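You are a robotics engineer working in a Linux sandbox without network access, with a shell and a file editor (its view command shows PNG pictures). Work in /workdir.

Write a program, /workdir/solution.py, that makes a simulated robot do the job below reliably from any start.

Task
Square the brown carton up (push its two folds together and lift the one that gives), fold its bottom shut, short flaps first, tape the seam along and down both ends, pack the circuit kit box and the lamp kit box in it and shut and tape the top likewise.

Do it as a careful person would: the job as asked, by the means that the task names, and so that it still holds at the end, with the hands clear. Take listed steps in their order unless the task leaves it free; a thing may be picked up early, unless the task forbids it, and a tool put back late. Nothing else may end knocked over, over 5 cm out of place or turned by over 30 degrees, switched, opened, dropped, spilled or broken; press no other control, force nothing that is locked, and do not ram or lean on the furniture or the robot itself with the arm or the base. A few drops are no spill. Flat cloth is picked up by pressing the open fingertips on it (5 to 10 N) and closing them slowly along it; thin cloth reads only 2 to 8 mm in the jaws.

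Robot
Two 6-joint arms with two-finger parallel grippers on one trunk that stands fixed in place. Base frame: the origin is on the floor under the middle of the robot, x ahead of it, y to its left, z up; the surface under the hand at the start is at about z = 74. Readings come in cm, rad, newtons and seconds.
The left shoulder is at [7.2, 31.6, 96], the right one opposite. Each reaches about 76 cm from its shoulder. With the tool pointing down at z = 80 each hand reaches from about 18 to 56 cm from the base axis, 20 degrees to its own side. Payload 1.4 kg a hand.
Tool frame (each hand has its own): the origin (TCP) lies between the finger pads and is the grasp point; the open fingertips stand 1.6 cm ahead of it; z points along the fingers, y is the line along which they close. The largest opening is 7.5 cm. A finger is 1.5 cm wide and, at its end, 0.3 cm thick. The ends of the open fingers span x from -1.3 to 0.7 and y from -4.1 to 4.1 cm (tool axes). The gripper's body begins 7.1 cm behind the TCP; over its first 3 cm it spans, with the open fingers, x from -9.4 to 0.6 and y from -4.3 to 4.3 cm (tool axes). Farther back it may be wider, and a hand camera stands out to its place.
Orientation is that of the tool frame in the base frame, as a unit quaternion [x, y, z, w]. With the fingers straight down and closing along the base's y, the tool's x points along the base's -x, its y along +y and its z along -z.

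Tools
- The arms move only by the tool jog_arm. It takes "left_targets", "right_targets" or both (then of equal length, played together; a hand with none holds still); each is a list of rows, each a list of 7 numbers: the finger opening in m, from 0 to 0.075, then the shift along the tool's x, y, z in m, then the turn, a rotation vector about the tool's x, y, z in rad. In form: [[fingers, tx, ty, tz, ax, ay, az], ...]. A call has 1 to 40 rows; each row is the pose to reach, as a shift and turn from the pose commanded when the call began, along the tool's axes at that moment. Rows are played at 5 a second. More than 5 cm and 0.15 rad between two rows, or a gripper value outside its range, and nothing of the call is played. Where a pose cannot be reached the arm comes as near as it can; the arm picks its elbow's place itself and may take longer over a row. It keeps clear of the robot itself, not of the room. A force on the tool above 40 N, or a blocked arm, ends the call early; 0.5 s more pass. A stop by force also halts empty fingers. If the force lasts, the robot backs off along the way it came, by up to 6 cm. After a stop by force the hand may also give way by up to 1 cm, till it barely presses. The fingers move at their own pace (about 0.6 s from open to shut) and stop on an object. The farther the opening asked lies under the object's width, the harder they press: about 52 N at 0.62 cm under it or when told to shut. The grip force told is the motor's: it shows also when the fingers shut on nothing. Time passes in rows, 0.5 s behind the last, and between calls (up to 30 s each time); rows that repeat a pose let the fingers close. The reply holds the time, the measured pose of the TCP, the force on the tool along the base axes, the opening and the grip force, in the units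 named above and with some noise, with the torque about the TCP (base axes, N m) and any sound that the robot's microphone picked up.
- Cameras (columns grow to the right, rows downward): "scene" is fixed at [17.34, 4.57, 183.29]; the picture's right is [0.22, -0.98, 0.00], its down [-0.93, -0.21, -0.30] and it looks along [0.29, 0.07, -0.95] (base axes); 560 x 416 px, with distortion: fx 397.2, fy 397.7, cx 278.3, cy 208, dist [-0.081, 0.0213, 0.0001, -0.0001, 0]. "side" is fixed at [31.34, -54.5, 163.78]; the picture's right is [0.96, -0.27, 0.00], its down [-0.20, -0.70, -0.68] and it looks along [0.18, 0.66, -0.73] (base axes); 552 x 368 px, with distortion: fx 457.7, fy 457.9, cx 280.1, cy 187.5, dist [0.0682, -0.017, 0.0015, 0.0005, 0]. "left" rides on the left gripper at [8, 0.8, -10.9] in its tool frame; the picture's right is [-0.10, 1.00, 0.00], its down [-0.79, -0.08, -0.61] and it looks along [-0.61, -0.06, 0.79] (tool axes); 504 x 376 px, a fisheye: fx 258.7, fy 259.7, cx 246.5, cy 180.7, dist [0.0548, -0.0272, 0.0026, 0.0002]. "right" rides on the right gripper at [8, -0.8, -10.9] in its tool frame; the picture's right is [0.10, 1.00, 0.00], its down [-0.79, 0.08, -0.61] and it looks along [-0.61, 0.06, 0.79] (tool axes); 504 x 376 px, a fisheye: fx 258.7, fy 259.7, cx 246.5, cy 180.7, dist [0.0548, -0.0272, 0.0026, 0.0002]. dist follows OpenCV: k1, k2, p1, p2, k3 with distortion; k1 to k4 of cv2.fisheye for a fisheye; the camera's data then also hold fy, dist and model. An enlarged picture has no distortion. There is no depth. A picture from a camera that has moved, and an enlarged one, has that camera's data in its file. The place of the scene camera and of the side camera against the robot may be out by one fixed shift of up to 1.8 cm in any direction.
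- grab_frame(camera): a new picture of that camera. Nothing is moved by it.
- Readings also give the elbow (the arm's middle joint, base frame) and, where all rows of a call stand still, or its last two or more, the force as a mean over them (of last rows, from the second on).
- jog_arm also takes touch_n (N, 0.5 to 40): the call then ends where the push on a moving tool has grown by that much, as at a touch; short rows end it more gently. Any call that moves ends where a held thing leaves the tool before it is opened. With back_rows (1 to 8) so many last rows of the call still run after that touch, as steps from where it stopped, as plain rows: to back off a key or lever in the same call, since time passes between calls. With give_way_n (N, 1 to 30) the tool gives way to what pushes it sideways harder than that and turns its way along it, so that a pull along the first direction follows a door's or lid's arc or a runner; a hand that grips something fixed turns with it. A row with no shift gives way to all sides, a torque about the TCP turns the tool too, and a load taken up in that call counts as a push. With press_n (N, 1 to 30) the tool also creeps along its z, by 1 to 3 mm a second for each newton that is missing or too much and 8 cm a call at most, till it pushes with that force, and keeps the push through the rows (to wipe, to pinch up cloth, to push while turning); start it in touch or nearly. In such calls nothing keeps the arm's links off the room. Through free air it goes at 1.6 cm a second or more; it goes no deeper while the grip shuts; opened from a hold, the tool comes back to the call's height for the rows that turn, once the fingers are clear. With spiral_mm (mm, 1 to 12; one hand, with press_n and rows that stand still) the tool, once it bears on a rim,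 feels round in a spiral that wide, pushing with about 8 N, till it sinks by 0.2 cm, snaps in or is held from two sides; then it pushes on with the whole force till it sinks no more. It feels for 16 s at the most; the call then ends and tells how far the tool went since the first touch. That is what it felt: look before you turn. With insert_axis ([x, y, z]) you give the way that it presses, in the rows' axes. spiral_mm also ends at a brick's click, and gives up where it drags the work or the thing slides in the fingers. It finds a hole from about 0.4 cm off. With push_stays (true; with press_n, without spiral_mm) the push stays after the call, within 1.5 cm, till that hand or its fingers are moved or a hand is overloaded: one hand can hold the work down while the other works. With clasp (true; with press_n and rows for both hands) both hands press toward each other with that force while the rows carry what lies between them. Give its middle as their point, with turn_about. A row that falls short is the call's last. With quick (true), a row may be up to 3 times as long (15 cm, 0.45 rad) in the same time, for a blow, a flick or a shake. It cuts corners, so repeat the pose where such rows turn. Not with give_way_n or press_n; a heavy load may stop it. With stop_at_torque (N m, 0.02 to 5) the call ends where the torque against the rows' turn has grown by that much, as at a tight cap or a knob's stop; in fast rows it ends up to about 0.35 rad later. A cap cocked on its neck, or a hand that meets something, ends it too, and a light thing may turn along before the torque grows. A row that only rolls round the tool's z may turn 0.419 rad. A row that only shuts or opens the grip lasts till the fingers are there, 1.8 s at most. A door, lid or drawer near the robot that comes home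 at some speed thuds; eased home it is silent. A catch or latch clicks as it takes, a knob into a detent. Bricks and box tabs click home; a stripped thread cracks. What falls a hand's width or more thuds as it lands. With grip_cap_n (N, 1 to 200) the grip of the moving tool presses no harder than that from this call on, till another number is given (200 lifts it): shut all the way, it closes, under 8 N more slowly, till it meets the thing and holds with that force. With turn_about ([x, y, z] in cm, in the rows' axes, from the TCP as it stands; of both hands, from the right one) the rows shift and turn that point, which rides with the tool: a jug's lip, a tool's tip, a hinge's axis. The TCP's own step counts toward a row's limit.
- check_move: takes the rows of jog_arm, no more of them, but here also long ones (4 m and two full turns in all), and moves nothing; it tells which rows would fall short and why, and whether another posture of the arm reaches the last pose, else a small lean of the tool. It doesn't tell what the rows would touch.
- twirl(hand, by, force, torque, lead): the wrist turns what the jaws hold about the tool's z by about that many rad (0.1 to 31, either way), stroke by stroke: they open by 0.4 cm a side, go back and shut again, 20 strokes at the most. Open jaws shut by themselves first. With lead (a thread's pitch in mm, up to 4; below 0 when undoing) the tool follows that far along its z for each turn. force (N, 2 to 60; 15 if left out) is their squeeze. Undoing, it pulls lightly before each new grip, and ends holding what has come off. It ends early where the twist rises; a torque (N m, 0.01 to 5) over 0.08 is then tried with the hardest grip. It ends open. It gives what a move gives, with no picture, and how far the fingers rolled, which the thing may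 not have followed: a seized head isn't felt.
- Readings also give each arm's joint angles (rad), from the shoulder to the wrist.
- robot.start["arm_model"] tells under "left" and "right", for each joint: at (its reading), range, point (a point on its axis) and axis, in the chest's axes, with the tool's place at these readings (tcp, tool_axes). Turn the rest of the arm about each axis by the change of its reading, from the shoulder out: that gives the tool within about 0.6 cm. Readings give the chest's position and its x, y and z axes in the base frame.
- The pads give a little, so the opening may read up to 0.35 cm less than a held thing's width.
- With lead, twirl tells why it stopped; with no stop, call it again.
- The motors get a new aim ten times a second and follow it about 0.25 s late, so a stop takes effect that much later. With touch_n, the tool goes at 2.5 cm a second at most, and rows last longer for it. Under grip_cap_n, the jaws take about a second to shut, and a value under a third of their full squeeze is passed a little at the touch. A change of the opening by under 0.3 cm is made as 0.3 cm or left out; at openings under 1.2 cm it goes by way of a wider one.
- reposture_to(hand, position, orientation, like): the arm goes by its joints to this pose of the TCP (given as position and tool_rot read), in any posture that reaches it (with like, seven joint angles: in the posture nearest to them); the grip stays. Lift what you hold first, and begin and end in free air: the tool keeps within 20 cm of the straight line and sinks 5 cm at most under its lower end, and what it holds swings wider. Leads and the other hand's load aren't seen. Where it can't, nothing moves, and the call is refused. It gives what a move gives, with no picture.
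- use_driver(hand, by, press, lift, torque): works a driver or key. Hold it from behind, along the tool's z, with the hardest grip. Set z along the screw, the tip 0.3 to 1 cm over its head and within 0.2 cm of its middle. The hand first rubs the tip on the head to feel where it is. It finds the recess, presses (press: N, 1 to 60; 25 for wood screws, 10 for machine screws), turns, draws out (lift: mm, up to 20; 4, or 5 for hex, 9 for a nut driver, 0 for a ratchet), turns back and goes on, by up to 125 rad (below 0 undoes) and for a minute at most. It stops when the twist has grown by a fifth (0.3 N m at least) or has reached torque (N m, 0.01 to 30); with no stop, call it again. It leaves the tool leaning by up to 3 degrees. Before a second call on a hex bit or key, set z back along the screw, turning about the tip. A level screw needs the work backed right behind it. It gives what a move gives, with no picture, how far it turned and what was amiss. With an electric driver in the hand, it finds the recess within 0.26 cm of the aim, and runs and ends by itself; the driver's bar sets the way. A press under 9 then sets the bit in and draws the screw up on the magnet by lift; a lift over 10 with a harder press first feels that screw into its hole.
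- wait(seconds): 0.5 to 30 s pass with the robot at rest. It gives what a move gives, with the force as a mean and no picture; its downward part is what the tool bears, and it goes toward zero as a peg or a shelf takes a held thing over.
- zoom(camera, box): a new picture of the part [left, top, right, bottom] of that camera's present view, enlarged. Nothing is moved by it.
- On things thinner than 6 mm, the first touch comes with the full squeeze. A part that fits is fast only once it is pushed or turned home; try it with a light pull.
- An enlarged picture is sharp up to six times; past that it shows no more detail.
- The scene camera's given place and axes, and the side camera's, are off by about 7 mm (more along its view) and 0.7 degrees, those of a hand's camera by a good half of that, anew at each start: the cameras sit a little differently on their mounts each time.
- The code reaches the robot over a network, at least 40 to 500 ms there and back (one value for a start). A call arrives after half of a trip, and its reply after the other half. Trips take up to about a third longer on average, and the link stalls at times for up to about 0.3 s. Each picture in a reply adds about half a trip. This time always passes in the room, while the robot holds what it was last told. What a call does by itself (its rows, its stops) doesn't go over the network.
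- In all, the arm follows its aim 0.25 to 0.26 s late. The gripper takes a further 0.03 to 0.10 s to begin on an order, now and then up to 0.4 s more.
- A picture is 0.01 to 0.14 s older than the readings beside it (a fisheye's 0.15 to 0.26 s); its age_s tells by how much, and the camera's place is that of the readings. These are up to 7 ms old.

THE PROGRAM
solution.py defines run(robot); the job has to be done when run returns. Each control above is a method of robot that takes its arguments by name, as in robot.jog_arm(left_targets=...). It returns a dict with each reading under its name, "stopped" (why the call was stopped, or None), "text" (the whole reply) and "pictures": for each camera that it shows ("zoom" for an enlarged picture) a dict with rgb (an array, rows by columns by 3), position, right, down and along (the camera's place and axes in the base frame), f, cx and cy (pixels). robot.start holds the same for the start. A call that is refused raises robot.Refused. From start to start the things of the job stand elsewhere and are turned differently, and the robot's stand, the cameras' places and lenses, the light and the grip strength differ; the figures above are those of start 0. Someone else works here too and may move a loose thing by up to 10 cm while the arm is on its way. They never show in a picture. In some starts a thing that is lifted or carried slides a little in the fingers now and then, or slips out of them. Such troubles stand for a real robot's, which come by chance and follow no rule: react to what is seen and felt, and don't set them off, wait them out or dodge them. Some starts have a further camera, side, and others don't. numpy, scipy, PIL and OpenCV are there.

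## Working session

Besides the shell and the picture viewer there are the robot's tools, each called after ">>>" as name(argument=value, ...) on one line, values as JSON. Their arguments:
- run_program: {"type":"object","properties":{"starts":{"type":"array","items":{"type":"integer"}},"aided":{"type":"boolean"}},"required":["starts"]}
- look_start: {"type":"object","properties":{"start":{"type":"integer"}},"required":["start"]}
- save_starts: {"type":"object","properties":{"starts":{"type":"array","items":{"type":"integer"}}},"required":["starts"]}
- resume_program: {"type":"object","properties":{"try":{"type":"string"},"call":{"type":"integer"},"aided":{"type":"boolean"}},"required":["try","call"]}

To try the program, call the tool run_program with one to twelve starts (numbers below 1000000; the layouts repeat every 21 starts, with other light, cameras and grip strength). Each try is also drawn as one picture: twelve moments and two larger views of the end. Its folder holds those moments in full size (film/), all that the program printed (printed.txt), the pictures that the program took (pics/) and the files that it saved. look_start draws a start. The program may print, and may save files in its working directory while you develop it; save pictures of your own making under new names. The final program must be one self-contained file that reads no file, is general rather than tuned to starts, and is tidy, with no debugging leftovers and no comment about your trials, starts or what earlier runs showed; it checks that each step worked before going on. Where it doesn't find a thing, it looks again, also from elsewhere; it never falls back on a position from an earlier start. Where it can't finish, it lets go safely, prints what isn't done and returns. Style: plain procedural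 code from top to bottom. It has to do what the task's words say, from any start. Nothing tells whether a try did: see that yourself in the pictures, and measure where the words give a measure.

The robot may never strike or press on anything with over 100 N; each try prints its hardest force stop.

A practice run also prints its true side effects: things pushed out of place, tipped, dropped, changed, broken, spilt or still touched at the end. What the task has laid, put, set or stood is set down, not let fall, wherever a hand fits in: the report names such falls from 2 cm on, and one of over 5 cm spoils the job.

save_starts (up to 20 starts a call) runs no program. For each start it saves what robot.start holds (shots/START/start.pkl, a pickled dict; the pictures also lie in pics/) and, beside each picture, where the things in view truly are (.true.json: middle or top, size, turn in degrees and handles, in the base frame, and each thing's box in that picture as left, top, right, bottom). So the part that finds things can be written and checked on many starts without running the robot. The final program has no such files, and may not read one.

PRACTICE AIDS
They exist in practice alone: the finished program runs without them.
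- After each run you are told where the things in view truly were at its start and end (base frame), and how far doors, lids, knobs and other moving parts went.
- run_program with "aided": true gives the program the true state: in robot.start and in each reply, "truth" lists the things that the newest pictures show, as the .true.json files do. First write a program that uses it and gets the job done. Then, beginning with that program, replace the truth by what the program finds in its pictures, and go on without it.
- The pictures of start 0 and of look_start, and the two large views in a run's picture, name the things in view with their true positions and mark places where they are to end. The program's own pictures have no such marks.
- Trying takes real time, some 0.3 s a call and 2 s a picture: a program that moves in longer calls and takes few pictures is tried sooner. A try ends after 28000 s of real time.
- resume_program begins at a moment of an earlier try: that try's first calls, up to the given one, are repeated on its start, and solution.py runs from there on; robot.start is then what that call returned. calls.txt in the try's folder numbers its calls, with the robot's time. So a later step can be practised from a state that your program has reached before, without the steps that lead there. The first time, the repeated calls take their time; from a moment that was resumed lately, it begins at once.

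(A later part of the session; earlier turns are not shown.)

```bash
cd /workdir && cat src/sight.py
```

```text
# ---------------------------------------------------------------- seeing

MOUNT = {camera: np.eye(4) for camera in ("left", "right", "scene")}
TINT = {}
GREEN = np.array([-0.21, -0.145])
COLOUR = {"card": (0.22, -0.33), "yellow": (0.1, -0.9), "purple": (0.4, 0.33), "red": (0.8, -0.1), "orange": (0.35, -0.85)}
WIDE = np.array([[400.0, 0, 560], [0, 400, 340], [0, 0, 1]])
GRID = np.mgrid[15:105:0.5, -75:75:0.5].transpose(1, 2, 0)
PARK = (24, 48, 99, 0, 85, 0)
VIEWS = [(30, 28, 103, -35, 20, -100), (45, 12, 95, -100, 20, -100), (45, 18, 90, -95, 58, 0), (55, 30, 90, 20, 40, -70),
         (27, 17, 90, 15, 60, 25), (48, 15, 95, -5, 20, 100), (45, 12, 90, -40, 20, 100), (25, 20, 90, -10, 80, 90)]
LOOKOUTS = [(33, 42, 103, 10, 72, 0), (36, 28, 103, -20, 72, 0), (33, 18, 103, -45, 72, 0)]


def block(low, high):
    """The six faces of a cuboid."""
    cube = [np.roll([s, a, b], k) for k in range(3) for s in (-1, 1) for a, b in ((-1, -1), (-1, 1), (1, 1), (1, -1))]
    return (np.add(low, high) + np.reshape(cube, (6, 4, 3)) * np.subtract(high, low)) / 2


def drum(x, y, radius, low, high):
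    """The faces of an upright cylinder."""
    half = radius * np.tan(np.pi / 16)
    return np.vstack([at(frame([x, y, 0], rot("z", a)), block([-radius, -half, low], [radius, half, high])) for a in np.arange(0, 180, 22.5)])


KIT = block([-7.95, -2.35, 0], [7.95, 2.35, 6.45])
SHAPES = {
    "carton": {"card": np.vstack([block([-18.4, -12.7, 0], [3.5, 12.7, 0.35]), block([3.5, -12.45, 0.3], [18.4, 12.45, 0.7]),
                                       block([-18.4, -12.45, 0.35], [-3.5, 12.45, 0.8]), block([-3.5, -12.7, 0.9], [18.4, 12.7, 1.25])])},
    "circuit kit box": {"purple": KIT},
    "lamp kit box": {"yellow": KIT},
    "tape gun": {"orange": drum(-10.7, 6.2, 5.3, 0.6, 5.4), "red": block([-29.5, 2.6, 1.4], [-16.8, 4.6, 4.5])},
}
PLACE = {}


def placed(x, y, yaw, z=0.0):
    return frame([x, y, TABLE + z], rot("z", yaw))


def place_of(T):
    return np.array([T[0, 3], T[1, 3], np.degrees(np.arctan2(T[1, 0], T[0, 0]))])


def moved(shape, place):
    return [(colour, at(placed(*place), faces)) for colour, faces in shape.items()]


def mirrored(hand, x, y, z, heading, down, roll):
    """A pose that is written for the left hand, for either hand."""
    side = 1 if hand == "left" else -1
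    return frame([x, side * y, z], tool(side * heading, down, side * roll))


def lens(shot):
    return np.array([[shot["f"], 0, shot["cx"]], [0, shot.get("fy", shot["f"]), shot["cy"]], [0, 0, 1]])


def given_pose(shot):
    return frame(shot["position"], Rotation.from_matrix(np.column_stack([shot["right"], shot["down"], shot["along"]])).as_matrix())


def eye(picture):
    """Where the camera of a picture truly stood."""
    camera = picture["camera"]
    carrier = true_pose(camera, picture["q"]) if camera in HANDS else np.eye(4)
    return carrier @ picture["seat"] @ MOUNT[camera]


def project(picture, points):
    p = at(inv(picture["eye"]), points) @ picture["lens"].T
    return np.clip(p[..., :2] / np.maximum(p[..., 2:], 1e-3), -1e4, 1e4)


def look(camera="scene", centre=None, reach=25.0):
    """A new picture without distortion: of a hand's camera, of the whole scene, or of the scene round a point."""
    if camera in HANDS:
        shot = call("grab_frame", camera=camera)["pictures"][camera]
        rgb = cv2.fisheye.undistortImage(shot["rgb"], lens(shot), np.array(shot["dist"], float), Knew=WIDE, new_size=(1120, 700))
        picture = {"rgb": rgb, "lens": WIDE, "seat": inv(ARM[camera]["read"]) @ given_pose(shot), "q": ARM[camera]["q"]}
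    else:
        whole = STATE["scene"]
        box = size = np.array([0, 0, *whole["size"]])
        if centre is not None:
            middle = project({"eye": given_pose(whole), "lens": lens(whole)}, centre)
            half = whole["f"] * reach / np.linalg.norm(np.subtract(centre, whole["position"]))
            middle = np.clip(middle, half / 2, size[2:] - half / 2)
            box = np.clip(np.r_[middle - half, middle + half], 0, np.tile(size[2:], 2))
        shot = call("zoom", camera=camera, box=[int(b) for b in box])["pictures"]["zoom"]
        picture = {"rgb": shot["rgb"], "lens": lens(shot), "seat": given_pose(shot)}
    picture["camera"] = camera
    picture["eye"] = eye(picture)
    return picture


def chroma(picture):
    """The logarithms of red over green and of blue over green."""
    logs = np.log(cv2.GaussianBlur(picture["rgb"].astype(np.float32), (0, 0), 1.0) + 4)
    return logs[..., ::2] - logs[..., 1:2]


def learn_tints(pictures):
    """Each camera's colour cast, from how it shows the green table."""
    for camera in {p["camera"] for p in pictures}:
        colours = np.vstack([chroma(p)[::4, ::4][p["rgb"][::4, ::4, 1] > 45] for p in pictures if p["camera"] == camera])
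        TINT[camera] = np.median(colours[colours[:, 0] < np.percentile(colours[:, 0], 8) + 0.06], axis=0) - GREEN


def likeness(picture, colour):
    """+1 where a picture shows a colour, -1 where it shows the table, 0 elsewhere."""
    if colour not in picture:
        axis = np.array(COLOUR[colour]) - GREEN
        x = chroma(picture) - np.float32(TINT[picture["camera"]] + GREEN)
        along, beside = x @ np.float32(axis / (axis @ axis)), x @ np.float32(unit([axis[1], -axis[0]]))
        near = (np.abs(beside) < 0.11 + 0.12 * np.clip(along, 0, 2) * np.linalg.norm(axis)) & (along < 2) & (picture["rgb"].max(2) > 12)
        picture[colour] = np.rint(127 * np.clip(2 * along - 1, -1, 1) * near).astype(np.int8)
    return picture[colour] * np.float32(1 / 127)


def sample(picture, colour, points):
    """The likeness to a colour that a picture shows at a two-dimensional array of points."""
    return cv2.remap(likeness(picture, colour), project(picture, points).astype(np.float32), None, cv2.INTER_LINEAR)


def top_view(picture, colour, height):
    return sample(picture, colour, np.dstack([GRID, np.full(GRID.shape[:2], TABLE + height)]))


def search(pictures, shape, yaws):
    """The place on the table where the footprint of a shape suits the pictures best."""
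    views = {colour: sum(top_view(p, colour, 0.7 * faces[..., 2].max()) for p in pictures) for colour, faces in shape.items()}
    best = (-np.inf,)
    for yaw in yaws:
        score = 0
        for colour, faces in moved(shape, (0, 0, yaw)):
            inside = np.zeros((129, 129), np.float32)
            for quad in faces:
                cv2.fillConvexPoly(inside, np.rint(2 * quad[:, 1::-1] + 64).astype(np.int32), 1)
            ring = cv2.dilate(inside, np.ones((9, 9))) - inside
            score = score + cv2.filter2D(views[colour], -1, inside / inside.sum() - 0.5 * ring / ring.sum(), borderType=cv2.BORDER_CONSTANT)
        best = max(best, (score.max(), *GRID.reshape(-1, 2)[score.argmax()], yaw))
    return np.array(best[1:])


def dots(faces):
    """Points along the sides of faces."""
    s = np.linspace(0.05, 0.95, 10)[:, None, None, None]
    return (faces * (1 - s) + np.roll(faces, -1, axis=1) * s).reshape(-1, 3)


def outline(picture, colour, faces, reach):
    """The dots of some faces that are seen on their outline, the outward normals there, how far out the outline is seen
    (in pixels) and how many dots nothing else hides."""
    corners, points = project(picture, faces), project(picture, dots(faces))
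    size = np.array(picture["rgb"].shape[1::-1])
    ahead = (at(inv(picture["eye"]), faces)[..., 2] > 3).all(1)
    mask = np.zeros(size[::-1], np.float32)
    for quad in corners[ahead]:
        cv2.fillConvexPoly(mask, (16 * quad).astype(np.int32), 1, shift=4)
    side = np.roll(corners, -1, axis=1) - corners
    normal = side[..., ::-1] * [1, -1] / (np.linalg.norm(side, axis=2, keepdims=True) + 1e-9)
    normal *= np.sign((normal * (corners - corners.mean(1, keepdims=True))).sum(2, keepdims=True)) * ahead[:, None, None]
    normal = np.tile(normal.reshape(-1, 2), (10, 1))

    def profile(image, index, steps):
        xy = (points[index, None] + normal[index, None] * steps[:, None]).astype(np.float32)
        return cv2.remap(image, xy, None, cv2.INTER_LINEAR) if len(index) else xy[..., 0]

    index = np.flatnonzero(((points > 2) & (points < size - 3)).all(1) & normal.any(1))
    index = index[profile(mask, index, np.array([1.5, 5.0])).max(1) < 0.3]
    index = index[np.unique((points[index] // 7) @ [1, 1000], return_index=True)[1]]
    sums = np.pad(profile(likeness(picture, colour), index, np.arange(-reach - 5, reach + 5) + 0.5).cumsum(1), ((0, 0), (1, 0)))
    inner, outer = sums[:, 5:-5] - sums[:, :-10], sums[:, 10:] - sums[:, 5:-5]
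    best = (inner - outer - 0.02 * np.abs(np.arange(-reach, reach + 1))).argmax(1)
    plain = (np.abs(sums[:, reach + 4] - sums[:, reach]) > 2.2) & (np.abs(sums[:, reach + 10] - sums[:, reach + 6]) > 2.2)
    inner, outer = inner[np.arange(len(best)), best], outer[np.arange(len(best)), best]
    seen = (inner > 1.8) & (outer < -1.8)
    return index[seen], normal[index[seen]], (best - reach + (inner + outer) / 2)[seen], np.sum(seen | plain)


def fit(pictures, model, guess, spread, reaches=(40, 25, 15, 8, 5)):
    """Fit the numbers of a model, which gives colours and faces, to the outlines in some pictures.

    Gives the numbers, their uncertainties and the share of the outlines that is seen where the model has it.
    """
    values, spread = np.array(guess, float), np.array(spread, float)

    def across(values, found):
        points = [dots(faces) for _, faces in model(values)]
        return np.concatenate([(project(p, P[f[0]]) * f[1]).sum(1) for (p, P), f in zip(itertools.product(pictures, points), found)])

    for reach in reaches:
        found = [outline(p, *part, reach) for p, part in itertools.product(pictures, model(values))]
        off, now = np.concatenate([f[2] for f in found]), across(values, found)
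        J = 100 * np.array([across(values + d, found) - now for d in np.diag(spread / 100)]).T
        change = np.zeros(len(values))
        for _ in range(5):
            weighted = J.T * 0.15 / ((reach / 5) ** 2 + (off - J @ change) ** 2)
            doubt = np.linalg.inv(weighted @ J + np.eye(len(values)))
            change = doubt @ (weighted @ off - (values - guess) / spread)
        values += change * spread
    model(values)
    return values, np.sqrt(np.diag(doubt)) * spread, np.sum(np.abs(off - J @ change) < 2.5) / max(1, sum(f[3] for f in found))


def locate(pictures, shape, guess):
    """The place of a shape near a guess, or None if the pictures do not bear it out."""
    place, doubt, share = fit(pictures, lambda v: moved(shape, v), guess, [5, 5, 15])
    if os.environ.get("V") or share < .65: print("  locate", list(shape), f1(doubt, 2), round(share, 2)) #D
    return place if share > 0.5 and (doubt < [0.25, 0.25, 1.3]).all() else None


def survey(picture):
    """Map how far each place on the table is from its edge, or from anything on it but the things of the job."""
    free = (top_view(picture, "card", 0) < -0.3).astype(np.uint8)
    taken, lens_at = np.zeros_like(free), picture["eye"][:3, 3]
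    for name, place in PLACE.items():
        points = np.vstack([faces for _, faces in moved(SHAPES[name], place)]).reshape(-1, 3) - lens_at
        shadow = lens_at + points * (TABLE - lens_at[2]) / points[:, 2:]
        cv2.fillConvexPoly(taken, cv2.convexHull(np.rint(2 * (shadow[:, :2] - GRID[0, 0])[:, ::-1]).astype(np.int32)), 1)
    _, labels, sizes, _ = cv2.connectedComponentsWithStats(cv2.erode(free, np.ones((5, 5))))
    wide = ((labels > 0) & (sizes[labels, cv2.CC_STAT_AREA] > 400)).astype(np.uint8)
    table = cv2.fillConvexPoly(np.zeros_like(free), cv2.convexHull(cv2.findNonZero(wide)), 1)
    free = cv2.medianBlur(free | cv2.dilate(taken, np.ones((5, 5))) & cv2.dilate(table, np.ones((5, 5))), 5)
    STATE["room"] = (cv2.distanceTransform(free, cv2.DIST_L2, 5) - cv2.distanceTransform(1 - free, cv2.DIST_L2, 5)) / 2


def rim(T, x, y):
    """Points all over a level rectangle with these half sizes."""
    return at(T, np.mgrid[-x:x:9j, -y:y:5j, 0:1].reshape(3, -1).T)


def room(points):
    """How far the outermost of some points is inside the free part of the table."""
    index = np.clip(np.rint(2 * (points[:, :2] - GRID[0, 0])).astype(int), 0, np.array(GRID.shape[:2]) - 1)
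    return STATE["room"][index[:, 0], index[:, 1]].min()


def set_errors(errors, pictures):
    """Put errors into the model: per arm those of its joints, stand and camera, then the scene camera's and the table's height."""
    for hand, e in zip(HANDS, errors[:36].reshape(2, 3, 6)):
        ARM[hand].update(zero=e[0].copy(), stand=frame(BASE[hand] + errors[42] * UP) @ twist(e[1]) @ frame(-BASE[hand]))
        MOUNT[hand] = twist(e[2])
    MOUNT["scene"] = twist(errors[36:42])
    for picture in pictures:
        picture["eye"] = eye(picture)


def adjust(pictures, names):
    """Fit the errors of the arms and cameras, and the places of some things, to the pictures."""
    def model(values):
        set_errors(values[:43], pictures)
        return [part for name, place in zip(names, values[43:].reshape(-1, 3)) for part in moved(SHAPES[name], place)]

    arm = [0.045] * 6 + [0.5, 0.5, 0.3, 0.007, 0.007, 0.002] + [0.3] * 3 + [0.008] * 3
    spread = arm * 2 + [1.3] * 3 + [0.014] * 3 + [0.7] + [4, 4, 8] * len(names)
    values, _, share = fit(pictures, model, np.r_[np.zeros(43), np.ravel([PLACE[name] for name in names])], spread, (80, 50, 30, 20, 12, 8, 5, 4))
    PLACE.update(zip(names, values[43:].reshape(-1, 3)))
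    return share


# ---------------------------------------------------------------- getting about

def bounds(name, place=None):
    """The pose and half sizes of the box round a thing."""
    points = np.vstack(list(SHAPES[name].values())).reshape(-1, 3)
    low, high = points.min(0), points.max(0)
    return placed(*(PLACE[name] if place is None else place)) @ frame((low + high) / 2), (high - low) / 2


def look_at(name, place=None):
    box, half = bounds(name, place)
    return look("scene", box[:3, 3], np.linalg.norm(half) + 7)


def boxes_of(name):
    if name != "tape gun":
        return [bounds(name)]
    parts = (([-10.7, 6.2], [4.9, 4.9, 2.9]), ([-22, 3.6], [7.5, 1.2, 1.8]), ([-4, 1.5], [5.5, 3, 2.9]))
    return [(placed(*PLACE[name]) @ frame([*middle, 2.9]), np.array(half)) for middle, half in parts]


def obstacles(*but):
    return [box for name in PLACE if name not in but for box in boxes_of(name)]


def distance(points, boxes):
    """How far the nearest of some points is from the nearest of some boxes."""
    return min([np.inf] + [gap_to(np.c_[points, np.zeros(len(points))], *box).min() for box in boxes])


def raised(hand, T, by):
    """A pose lifted by that much, or as near to it as the arm gets."""
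    if not by:
        return T
    inward = unit((BASE[hand] - T[:3, 3]) * [1, 1, 0])
    for back in np.arange(0, 15, 0.5):
        q = reading_for(hand, frame(by * UP + back * inward) @ T)[0]
        if q[2] > LOW[2] + 0.1 + 0.01 * by:
            break
    return true_pose(hand, np.clip(q, LOW + 0.1, HIGH - 0.1))


def free_way(hand, B, opening):
    """Waypoints from where a hand is to a pose, over whatever stands in the way."""
    A, routes = ARM[hand]["aim"], []
    for up, down in sorted(itertools.product((0, 4, 9, 15), repeat=2), key=sum):
        route = [raised(hand, A, up)] + swing(hand, raised(hand, A, up), raised(hand, B, down), 8)
        routes.append((min(clear(hand, T, max(opening, ARM[hand]["grip"]), obstacles()) for T in route), route))
        if routes[-1][0] > 2.5:
            break
    route = max(routes, key=lambda r: r[0])[1]
    return [route[0]] + [(T, opening) for T in route[1:] + [B]]


def travel(**goals):
    """Bring hands to (pose, opening) through free air; if they are held up on the way, go on from higher up."""
    for _ in range(3):
        move(**{hand: free_way(hand, *goal) for hand, goal in goals.items()}, step=4.2, turn=0.125, hold=1, fresh=True)
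        behind = [hand for hand, (B, _) in goals.items() if apart(ARM[hand]["aim"], B)[0] > 4]
        if not behind:
            return
        move(**{hand: raised(hand, ARM[hand]["aim"], 6) for hand in behind}, step=1)
    raise Stuck("a hand's way is blocked")


def park(*hands):
    travel(**{hand: (mirrored(hand, *PARK), 0) for hand in hands})
    for hand in hands:
        if ARM[hand].get("lost") or np.linalg.norm(miss(hand)) > 2.5:
            resync(hand)


def find(name, hands=HANDS):
    """Look for a thing: where it was, then all over the table, then with the given hands out of the way, and at last
    from several places through their cameras."""
    shape, yaws = SHAPES[name], np.arange(-180, 180 if name == "tape gun" else 0, 6)
    last = PLACE.get(name)
    for stage in range(4 if hands else 2):
        if stage == 0 and last is not None:
            place = locate([look_at(name)], shape, last)
        else:
            pictures = []
            if stage == 3:
                for view in LOOKOUTS:
                    travel(**{hand: (mirrored(hand, *view), 0) for hand in hands})
                    pictures += [look(camera) for camera in ("scene", *hands) if camera in TINT]
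            if stage >= 2:
                park(*hands)
            guess = search(pictures + [look()], shape, yaws)
            place = locate(pictures + [look_at(name, guess)], shape, guess)
        if place is not None:
            if name != "tape gun":
                place[2] += 180 * np.round(((-90 if last is None else last[2]) - place[2]) / 180)
            PLACE[name] = place
            return placed(*place)
    raise Stuck(f"the {name} is not to be seen")


def take_stock(hands=HANDS):
    """Find again each loose thing whose colour shows beside its place; tell whether one has been moved."""
    if DRY: return False #D
    picture, before = look(), dict(PLACE)
    for name in sorted(PLACE.keys() - {"carton"}):
        colour, faces = next(iter(SHAPES[name].items()))
        points = np.dstack([GRID, np.full(GRID.shape[:2], TABLE + faces[..., 2].max())])
        shown = cv2.erode((sample(picture, colour, points) > 0.3).astype(np.uint8), np.ones((2, 2)))
        own = at(inv(placed(*PLACE[name])), points[shown > 0])
        beside = np.maximum(faces.min((0, 1)) - own, own - faces.max((0, 1)))[:, :2].max(1)
        if np.sum((beside > 3) & (beside < 13)) > 20:
            print(f"[{S['n']}] strayed", name, np.sum((beside > 3) & (beside < 13))) #D
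            with contextlib.suppress(Stuck):
                find(name, hands)
    return any((np.abs(PLACE[name] - place) > [1.5, 1.5, 8]).any() for name, place in before.items())


def calibrate():
    """Find the things, and the errors of the arms and cameras, by looking at the things from many sides."""
    names = ["carton", "circuit kit box", "lamp kit box"]
    park(*HANDS)
    for _ in range(3):
        pictures = [look()]
        learn_tints(pictures)
        for name in names:
            pictures.append(look("scene", find(name)[:3, 3], 26 if name == "carton" else 16))
        for views in zip(VIEWS, VIEWS[::-1]):
            move(**{hand: swing(hand, ARM[hand]["aim"], mirrored(hand, *view), 6) for hand, view in zip(HANDS, views)}, step=4.5, turn=0.14, hold=2)
            pictures += [look(hand) for hand in HANDS]
        park(*HANDS)
        before = [PLACE[name] for name in names]
        if max(np.abs(at(find(name), [8, 0, 0]) - at(placed(*place), [8, 0, 0])).max() for name, place in zip(names, before)) > 0.6:
            continue
        learn_tints(pictures)
        share = adjust(pictures, names)
        for hand, arm in ARM.items():
            arm.update(pose=true_pose(hand, arm["q"]), aim=true_pose(hand, joints(hand, arm["sent"])[0]))
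        if share > 0.5:
            gun = locate(pictures, SHAPES["tape gun"], search(pictures, SHAPES["tape gun"], range(-180, 180, 6)))
            PLACE["tape gun"] = gun if gun is not None else place_of(find("tape gun"))
            survey(pictures[0])
            return
    raise Stuck("the cameras do not agree on where the things are")


def begin(robot):
    whole = robot.start["pictures"]["scene"]
    STATE.update(robot=robot, packed=[], scene={**whole, "rgb": None, "size": whole["rgb"].shape[1::-1]})
    note(robot.start)
    for hand in HANDS:
        adopt(hand, ARM[hand]["read"])
        ARM[hand]["grip"] = ARM[hand]["gap"]
```

```bash
cd /workdir && cat src/tape.py
```

```text
# ---------------------------------------------------------------- taping

GUN = "tape gun"
GUN_PLANE = frame(2.9 * UP)
GUN_WEIGHT = 4.4
HANDLE = np.array([np.add(corner, 0.43 * unit(way)) for corner in itertools.product((-29.02, -19), (2.83, 4.37), (-1.27, 1.27))
                   for way in itertools.product((-1, 0, 1), repeat=3) if any(way)])


def gun_grasp(pitch):
    return frame([-19, 3.6, 0], tool(0, pitch))


def pitch_cost(pitch):
    """At a low pitch the hand's camera comes too near the handle to see it."""
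    return abs(pitch - 56) / 25 + max(0, 47 - pitch) * 0.7


def gun_at(W, s, h, lean):
    """The gun with its roller at a place by the seam and its handle leaning toward the robot."""
    return W @ frame([s, 0, h], rot("y", lean) @ [[0, -1, 0], [0, 0, 1], [-1, 0, 0]])


def rolling(W, s, h, lean, along=0.0, up=0.0):
    return gun_at(W, s, h, lean) @ STATE["grasp"], None, W[:3, :3] @ [along, 0, up], inv(STATE["grasp"])[:3, 3]


def roller(W):
    return at(inv(W) @ ARM["right"]["pose"], inv(STATE["grasp"])[:3, 3])


def on_tape(W, h, press=0.0):
    """The left fingertips beside the far half of the seam."""
    return W @ tip([-4, -2, h], tool(121, 42, -90)), 0, -press * UP


def taking_ease(W, grasp):
    """How easily the right hand takes the gun up from beside the carton, and puts it back, with a grasp."""
    poses = [placed(*place, z) @ grasp for place in (PLACE[GUN], STATE.get("home", PLACE[GUN])) for z in (2.9, 6, 10)]
    carton = (W @ frame(-8 * UP), np.array([11.2, 7.7, 10]))
    return min(min(margin("right", T) + 2, 5 * clear("right", T, 5, [carton]) + 2, 6 * from_beam("right", T) - 2) for T in poses)


def gun_ease(W, pitch, least=-np.inf):
    """How easily the right hand, holding the gun at that pitch, takes it up and follows the seam."""
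    grasp, worst = gun_grasp(pitch), 12.0
    for s, h, lean, push in ((-13.4, -4.2, 17, 0), (13.2, 1.2, 50, 4), (13, -2.5, 50, 2), (12.5, -5, 48, 0), (-12.5, -4.2, 17, 11)):
        T = gun_at(W, s, h, lean) @ grasp
        worst = min(worst, margin("right", T))
        if worst > least:
            sent = chain("right", reading_for("right", T)[0] + lead("right", T, push * W[:3, 0], inv(grasp)[:3, 3]))[2]
            worst = min(worst, margin("right", sent) + 3, 5 * clear("right", sent, 2.2, [(BEAM[0], BEAM[1] + 1.3)]))
        if worst <= least:
            return worst
    return min(worst, taking_ease(W, grasp))


def taping_place():
    """Where the carton is best shut and taped: the seam has to lie at the right reach and slant for the right arm."""
    others = obstacles("carton")

    def score(option, least):
        W = deck(option[:3])
        worst = min(3 * room(rim(W @ frame([-2, 0, 0]), 9.2, 5)), standing_room(option[:3], others) + 2)
        if worst > least:
            worst = min(worst, gun_ease(W, option[3], least))
        if worst > least:
            worst = min(worst, 2 + ease("left", [on_wall(W, 0)[0], poke(W, -25)[0], poke(W, 88)[0], across(W, 7, 7)[0], across(W, 0, 5)[0], on_tape(W, 4)[0]], 3, others, least - 2))
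        if worst > least:
            worst = min(worst, ease("right", [in_corner(W, 6, 0, 54, 0, 0.3)[0], astride(W, 0)[0], astride(W, 90)[0]], 3, others, least))
        return worst

    options = []
    for reach, bearing, slant, pitch in itertools.product(range(38, 47), range(4, 54, 4), range(-32, -7, 4), range(36, 73, 6)):
        x, y, _ = BASE["right"] + rot("z", bearing)[:, 0] * reach
        options.append((abs(bearing - 30) / 16 + abs(reach - 41) / 4 + abs(slant + 20) / 16 + pitch_cost(pitch), (x, y, bearing + slant - 180, pitch)))
    option, worst = choose(options, score)
    print("tape at", f1(option), "margin", round(worst, 1)) #D
    return np.array(option[:3]), worst


def gun_pitch():
    """The best pitch at which to hold the gun, and its ease."""
    return choose([(pitch_cost(pitch), pitch) for pitch in range(33, 76, 3)], lambda pitch, least: gun_ease(deck(), pitch, least))


def hold_shut():
    """Bring the left fingertips down on both long flaps and press them flat."""
    W = deck()
    travel(left=across(W, 8, 7.5)[:2])
    move(left=across(W, 6, 7.5), hold=1, learn=["left"])
    move(left=[across(W, 3.8, 7.5), across(W, 2.2, 5.6, 8), across(W, 0.2, 4.8, 14)], step=0.8, hold=2)
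    settle("left", rounds=1)
    show("held", "l") #D
    set_carton(STATE["top"], 90, 90, 90)
    track()


def fit_handle(points, axes):
    """The shift and turn about the grasp point, along some of their six axes, that lay the handle's points on the red
    that the right hand's camera sees; none if nothing does."""
    if DRY: return np.zeros(6) #D
    picture, grasp = look("right"), STATE["grasp"]
    picture["eye"] = grasp @ picture["seat"] @ MOUNT["right"]
    red = likeness(picture, "red")[30:350:2, 300:900:2] > 0
    steps = np.diag([0.2, 0.2, 0.2, 0.02, 0.02, 0.02])[axes]

    def misfit(v):
        seen = project(picture, at(twist(v @ steps), points - grasp[:3, 3]) + grasp[:3, 3])
        mask = cv2.fillConvexPoly(np.zeros(red.shape, np.uint8), cv2.convexHull((8 * (seen - [300, 30])).astype(np.int32)), 1, shift=4)
        return np.sum(mask != red) / max(red.sum(), 500) + 0.0004 * v[1:] @ v[1:]

    first = min(np.outer(np.arange(-12, 20), np.eye(len(axes))[0]), key=misfit)
    best = minimize(misfit, first, method="Nelder-Mead", options={"initial_simplex": first + np.eye(len(axes) + 1, len(axes)), "xatol": 0.05})
    print("  handle", f1(best.x @ steps * [1, 1, 1, 57.3, 57.3, 57.3]), round(best.fun, 2)) #D
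    return best.x @ steps * (best.fun < 0.2)


def follow_gun():
    """Allow for the gun's having turned or slid between the pads; tell by how many degrees it has just turned."""
    slip, pivot = fit_handle(STATE["handle"], [4, 0, 5]) * [1, 0, 0, 0, 1, 0], frame(STATE["grasp"][:3, 3])
    STATE["grasp"] = pivot @ inv(twist(slip)) @ inv(pivot) @ STATE["grasp"]
    ARM["right"]["held"]["grasp"] = GUN_PLANE @ STATE["grasp"]
    return np.degrees(abs(slip[4]))


def take_gun():
    """Take the gun up and bring it beside the carton's far end; if it turns in the fingers on the way, take it anew."""
    for _ in range(6):
        find(GUN)
        pitch, worst = gun_pitch()
        print("gun pitch", pitch, "margin", round(worst, 1)) #D
        expect(worst > -8, "the tape gun lies out of reach")
        STATE["grasp"] = gun_grasp(pitch)
        if take("right", GUN, GUN_PLANE @ STATE["grasp"], 5, 2.2, 200):
            STATE.setdefault("home", PLACE[GUN])
            STATE["handle"] = HANDLE + fit_handle(HANDLE, [2, 0, 1])[:3]
            ARM["right"]["load"] = (GUN_WEIGHT, at(inv(STATE["grasp"]), [-11.5, 4.5, 0]))
            move(right=raised("right", ARM["right"]["aim"], 12), step=1.5, hold=1, fresh=True)
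            move(right=swing("right", ARM["right"]["aim"], aside("right", rolling(deck(), -14.5, 3, 30)[0], -18)), hold=1)
            if follow_gun() < 5:
                return
            put_back("right", STATE["home"])
    raise Stuck("the tape gun could not be taken up")


def roll_to(*way, learn=("right",)):
    return move(right=rolling(deck(), *way), step=0.5, turn=0.05, hold=1, learn=learn)


def track():
    """Follow the carton, which may slide a little under the hands, and the gun, which may slide in the fingers."""
    place = locate([look_at("carton")], SHAPES["carton"], PLACE["carton"])
    print("  track", None if place is None else f1(place - PLACE["carton"])) #D
    if place is not None:
        PLACE["carton"] = place
    if (ARM["right"].get("held") or {}).get("name") == GUN:
        follow_gun()


def reach_past(*way):
    """Draw the roller on, against the pull of the tape, until it has come as far along the seam as it should."""
    for _ in range(4):
        roll_to(*way)
        track()
        if roller(deck())[0] > way[0] - 0.5:
            break


def stick(s, h, lean, up):
    """Press the roller on a wall, harder and harder, until the tape is heard to take; gives the push that did it."""
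    heard = len(STATE["heard"])
    for push in -np.sign(s) * np.array([4, 7, 9, 11, 13]):
        roll_to(s, h, lean, push, up)
        glook(f"press {push}") #D
        if "rip" in STATE["heard"][heard:]:
            break
    return np.sign(push) * np.clip(abs(push) + 2, 10, 13)


def land():
    """Take the roller over the far edge and set it on the flaps, so far in that it cannot catch on that edge."""
    for s in (-9.7, -9.1, -8.5):
        reach_past(s, 2.6, 27)
        glook("over") #D
        roll_to(s + 0.3, 1.2, 28, 0, -10, learn=())
        glook("land") #D
        if roller(deck())[0] > -10.3:
            roll_to(-8, 1.2, 28, 0, -10)
            glook("press", "side") #D
            if roller(deck())[0] > -9.9:
                return
        roll_to(-12, 3, 27, learn=())
    raise Stuck("the roller did not come over the edge")


def tape():
    """Lay one strip up the far wall, along the seam and down the near wall, and cut it; tell whether the tape was heard
    to run on the far wall, which no camera sees."""
    W = deck()
    R = W[:3, :3]
    move(right=swing("right", ARM["right"]["aim"], rolling(W, -14.5, 3, 30)[0], 3) + [rolling(W, -14.5, -2, 22)], hold=1)
    follow_gun()
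    move(left=(ARM["left"]["aim"], None, -33 * UP), right=rolling(W, -13.6, -4, 17), step=0.5, hold=1, learn=["right"])
    settle("right", rounds=2, within=0.3)
    glook("ready"); show("", "l") #D
    heard = len(STATE["heard"])
    push = stick(-12.4, -4, 17, 0)
    for h, lean in ((-2.8, 18), (-1.6, 20), (-0.4, 23)):
        roll_to(-12.4, h, lean, push, 2, learn=())
        glook("up") #D
    track()
    roll_to(-12.4, 3, 25, learn=())
    glook("high") #D
    on_far_wall = STATE["heard"][heard:].count("rip") >= 2
    land()
    move(left=[shifted("left", R @ [0.5, -2, 3.5]), shifted("left", R @ [-1, -13, 8])], fresh=True)
    move(left=swing("left", ARM["left"]["aim"], frame(R @ [3, -16, 8]) @ on_tape(deck(), 0)[0], 3))
    for s, lean in ((-3, 36), (2, 42), (7, 45)):
        track()
        roll_to(s, 1.2, lean, 0, -10)
        glook("top") #D
    track()
    move(left=[on_tape(deck(), 4), on_tape(deck(), 1)], hold=1)
    move(left=on_tape(deck(), 0, 24), step=0.6, hold=1, learn=["left"])
    track()
    glook("held"); show("", "l") #D
    roll_to(10.3, 1.2, 47, 0, -8)
    glook("edge") #D
    reach_past(13.2, 1.2, 49)
    glook("corner") #D
    roll_to(13, -1, 50)
    roll_to(12.9, -2.5, 50)
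    glook("corner") #D
    push = stick(12.4, -2.5, 50.5, -1)
    for h, lean in ((-3.8, 50), (-5, 49)):
        roll_to(12.4, h, lean, push, -2)
        glook("down") #D
    heard = len(STATE["heard"])
    for lean in (45, 40, 35, 30):
        roll_to(12.4, -5, lean, -8)
        glook("tilt") #D
        if "snap" in STATE["heard"][heard:]:
            break
    follow_gun()
    W = deck()
    above = rolling(W, 12, 5, 46)[0]
    move(right=[rolling(W, 14, -4, 42), rolling(W, 13.5, 2, 46), above], step=1, fresh=True)
    move(right=swing("right", above, aside("right", above, -25), 3))
    move(left=[shifted("left", 4 * UP), shifted("left", R @ [0, -14, 8])], fresh=True)
    return on_far_wall or DRY


def tape_seen(picture, line):
    """For each point of a line in the seam's plane, whether it is more orange there than the card to either side."""
    if DRY: return [1] #D

    def colours(offsets):
        points = at(deck(), [[(s, y, h) for y in offsets] for s, h in line])
        return cv2.remap(chroma(picture), project(picture, points).astype(np.float32), None, cv2.INTER_LINEAR)

    card = np.median(colours(np.r_[-6:-4.4:0.25, 4.5:6.1:0.25]), axis=1)
    more = np.array([np.mean(colours(side * np.linspace(0.4, 1, 7)), axis=1) - card for side in (-1, 1)])
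    print("  tape r", f1(more[..., 0].min(0), 2), "b", f1((-more[..., 1]).min(0), 2)) #D
    return ((more[..., 0] > 0.045) | (more[..., 1] < -0.18)).all(0)


def well_taped():
    """Look at the seam, and with the left hand at the near wall; tell whether the tape runs all along and down them."""
    park(*HANDS)
    see_flaps(90, (90, 90), (46, 46))
    if np.mean(tape_seen(look_at("carton"), [(s, 0) for s in np.linspace(-10, 10, 11)])) < 0.8:
        return False
    set_carton(STATE["top"], 90, 90, 90)
    for view in (frame([16, -7, 3], tool(140, 40, -60)), frame([18, -4, 5], tool(150, 48, -50))):
        travel(left=(raised("left", deck() @ view, 1), 0))
        seen = np.mean(tape_seen(look("left"), [(11.2, h) for h in (-1, -1.6, -2.2, -2.8, -3.4)])) > 0.7
        if seen:
            break
    park("left")
    return seen
```

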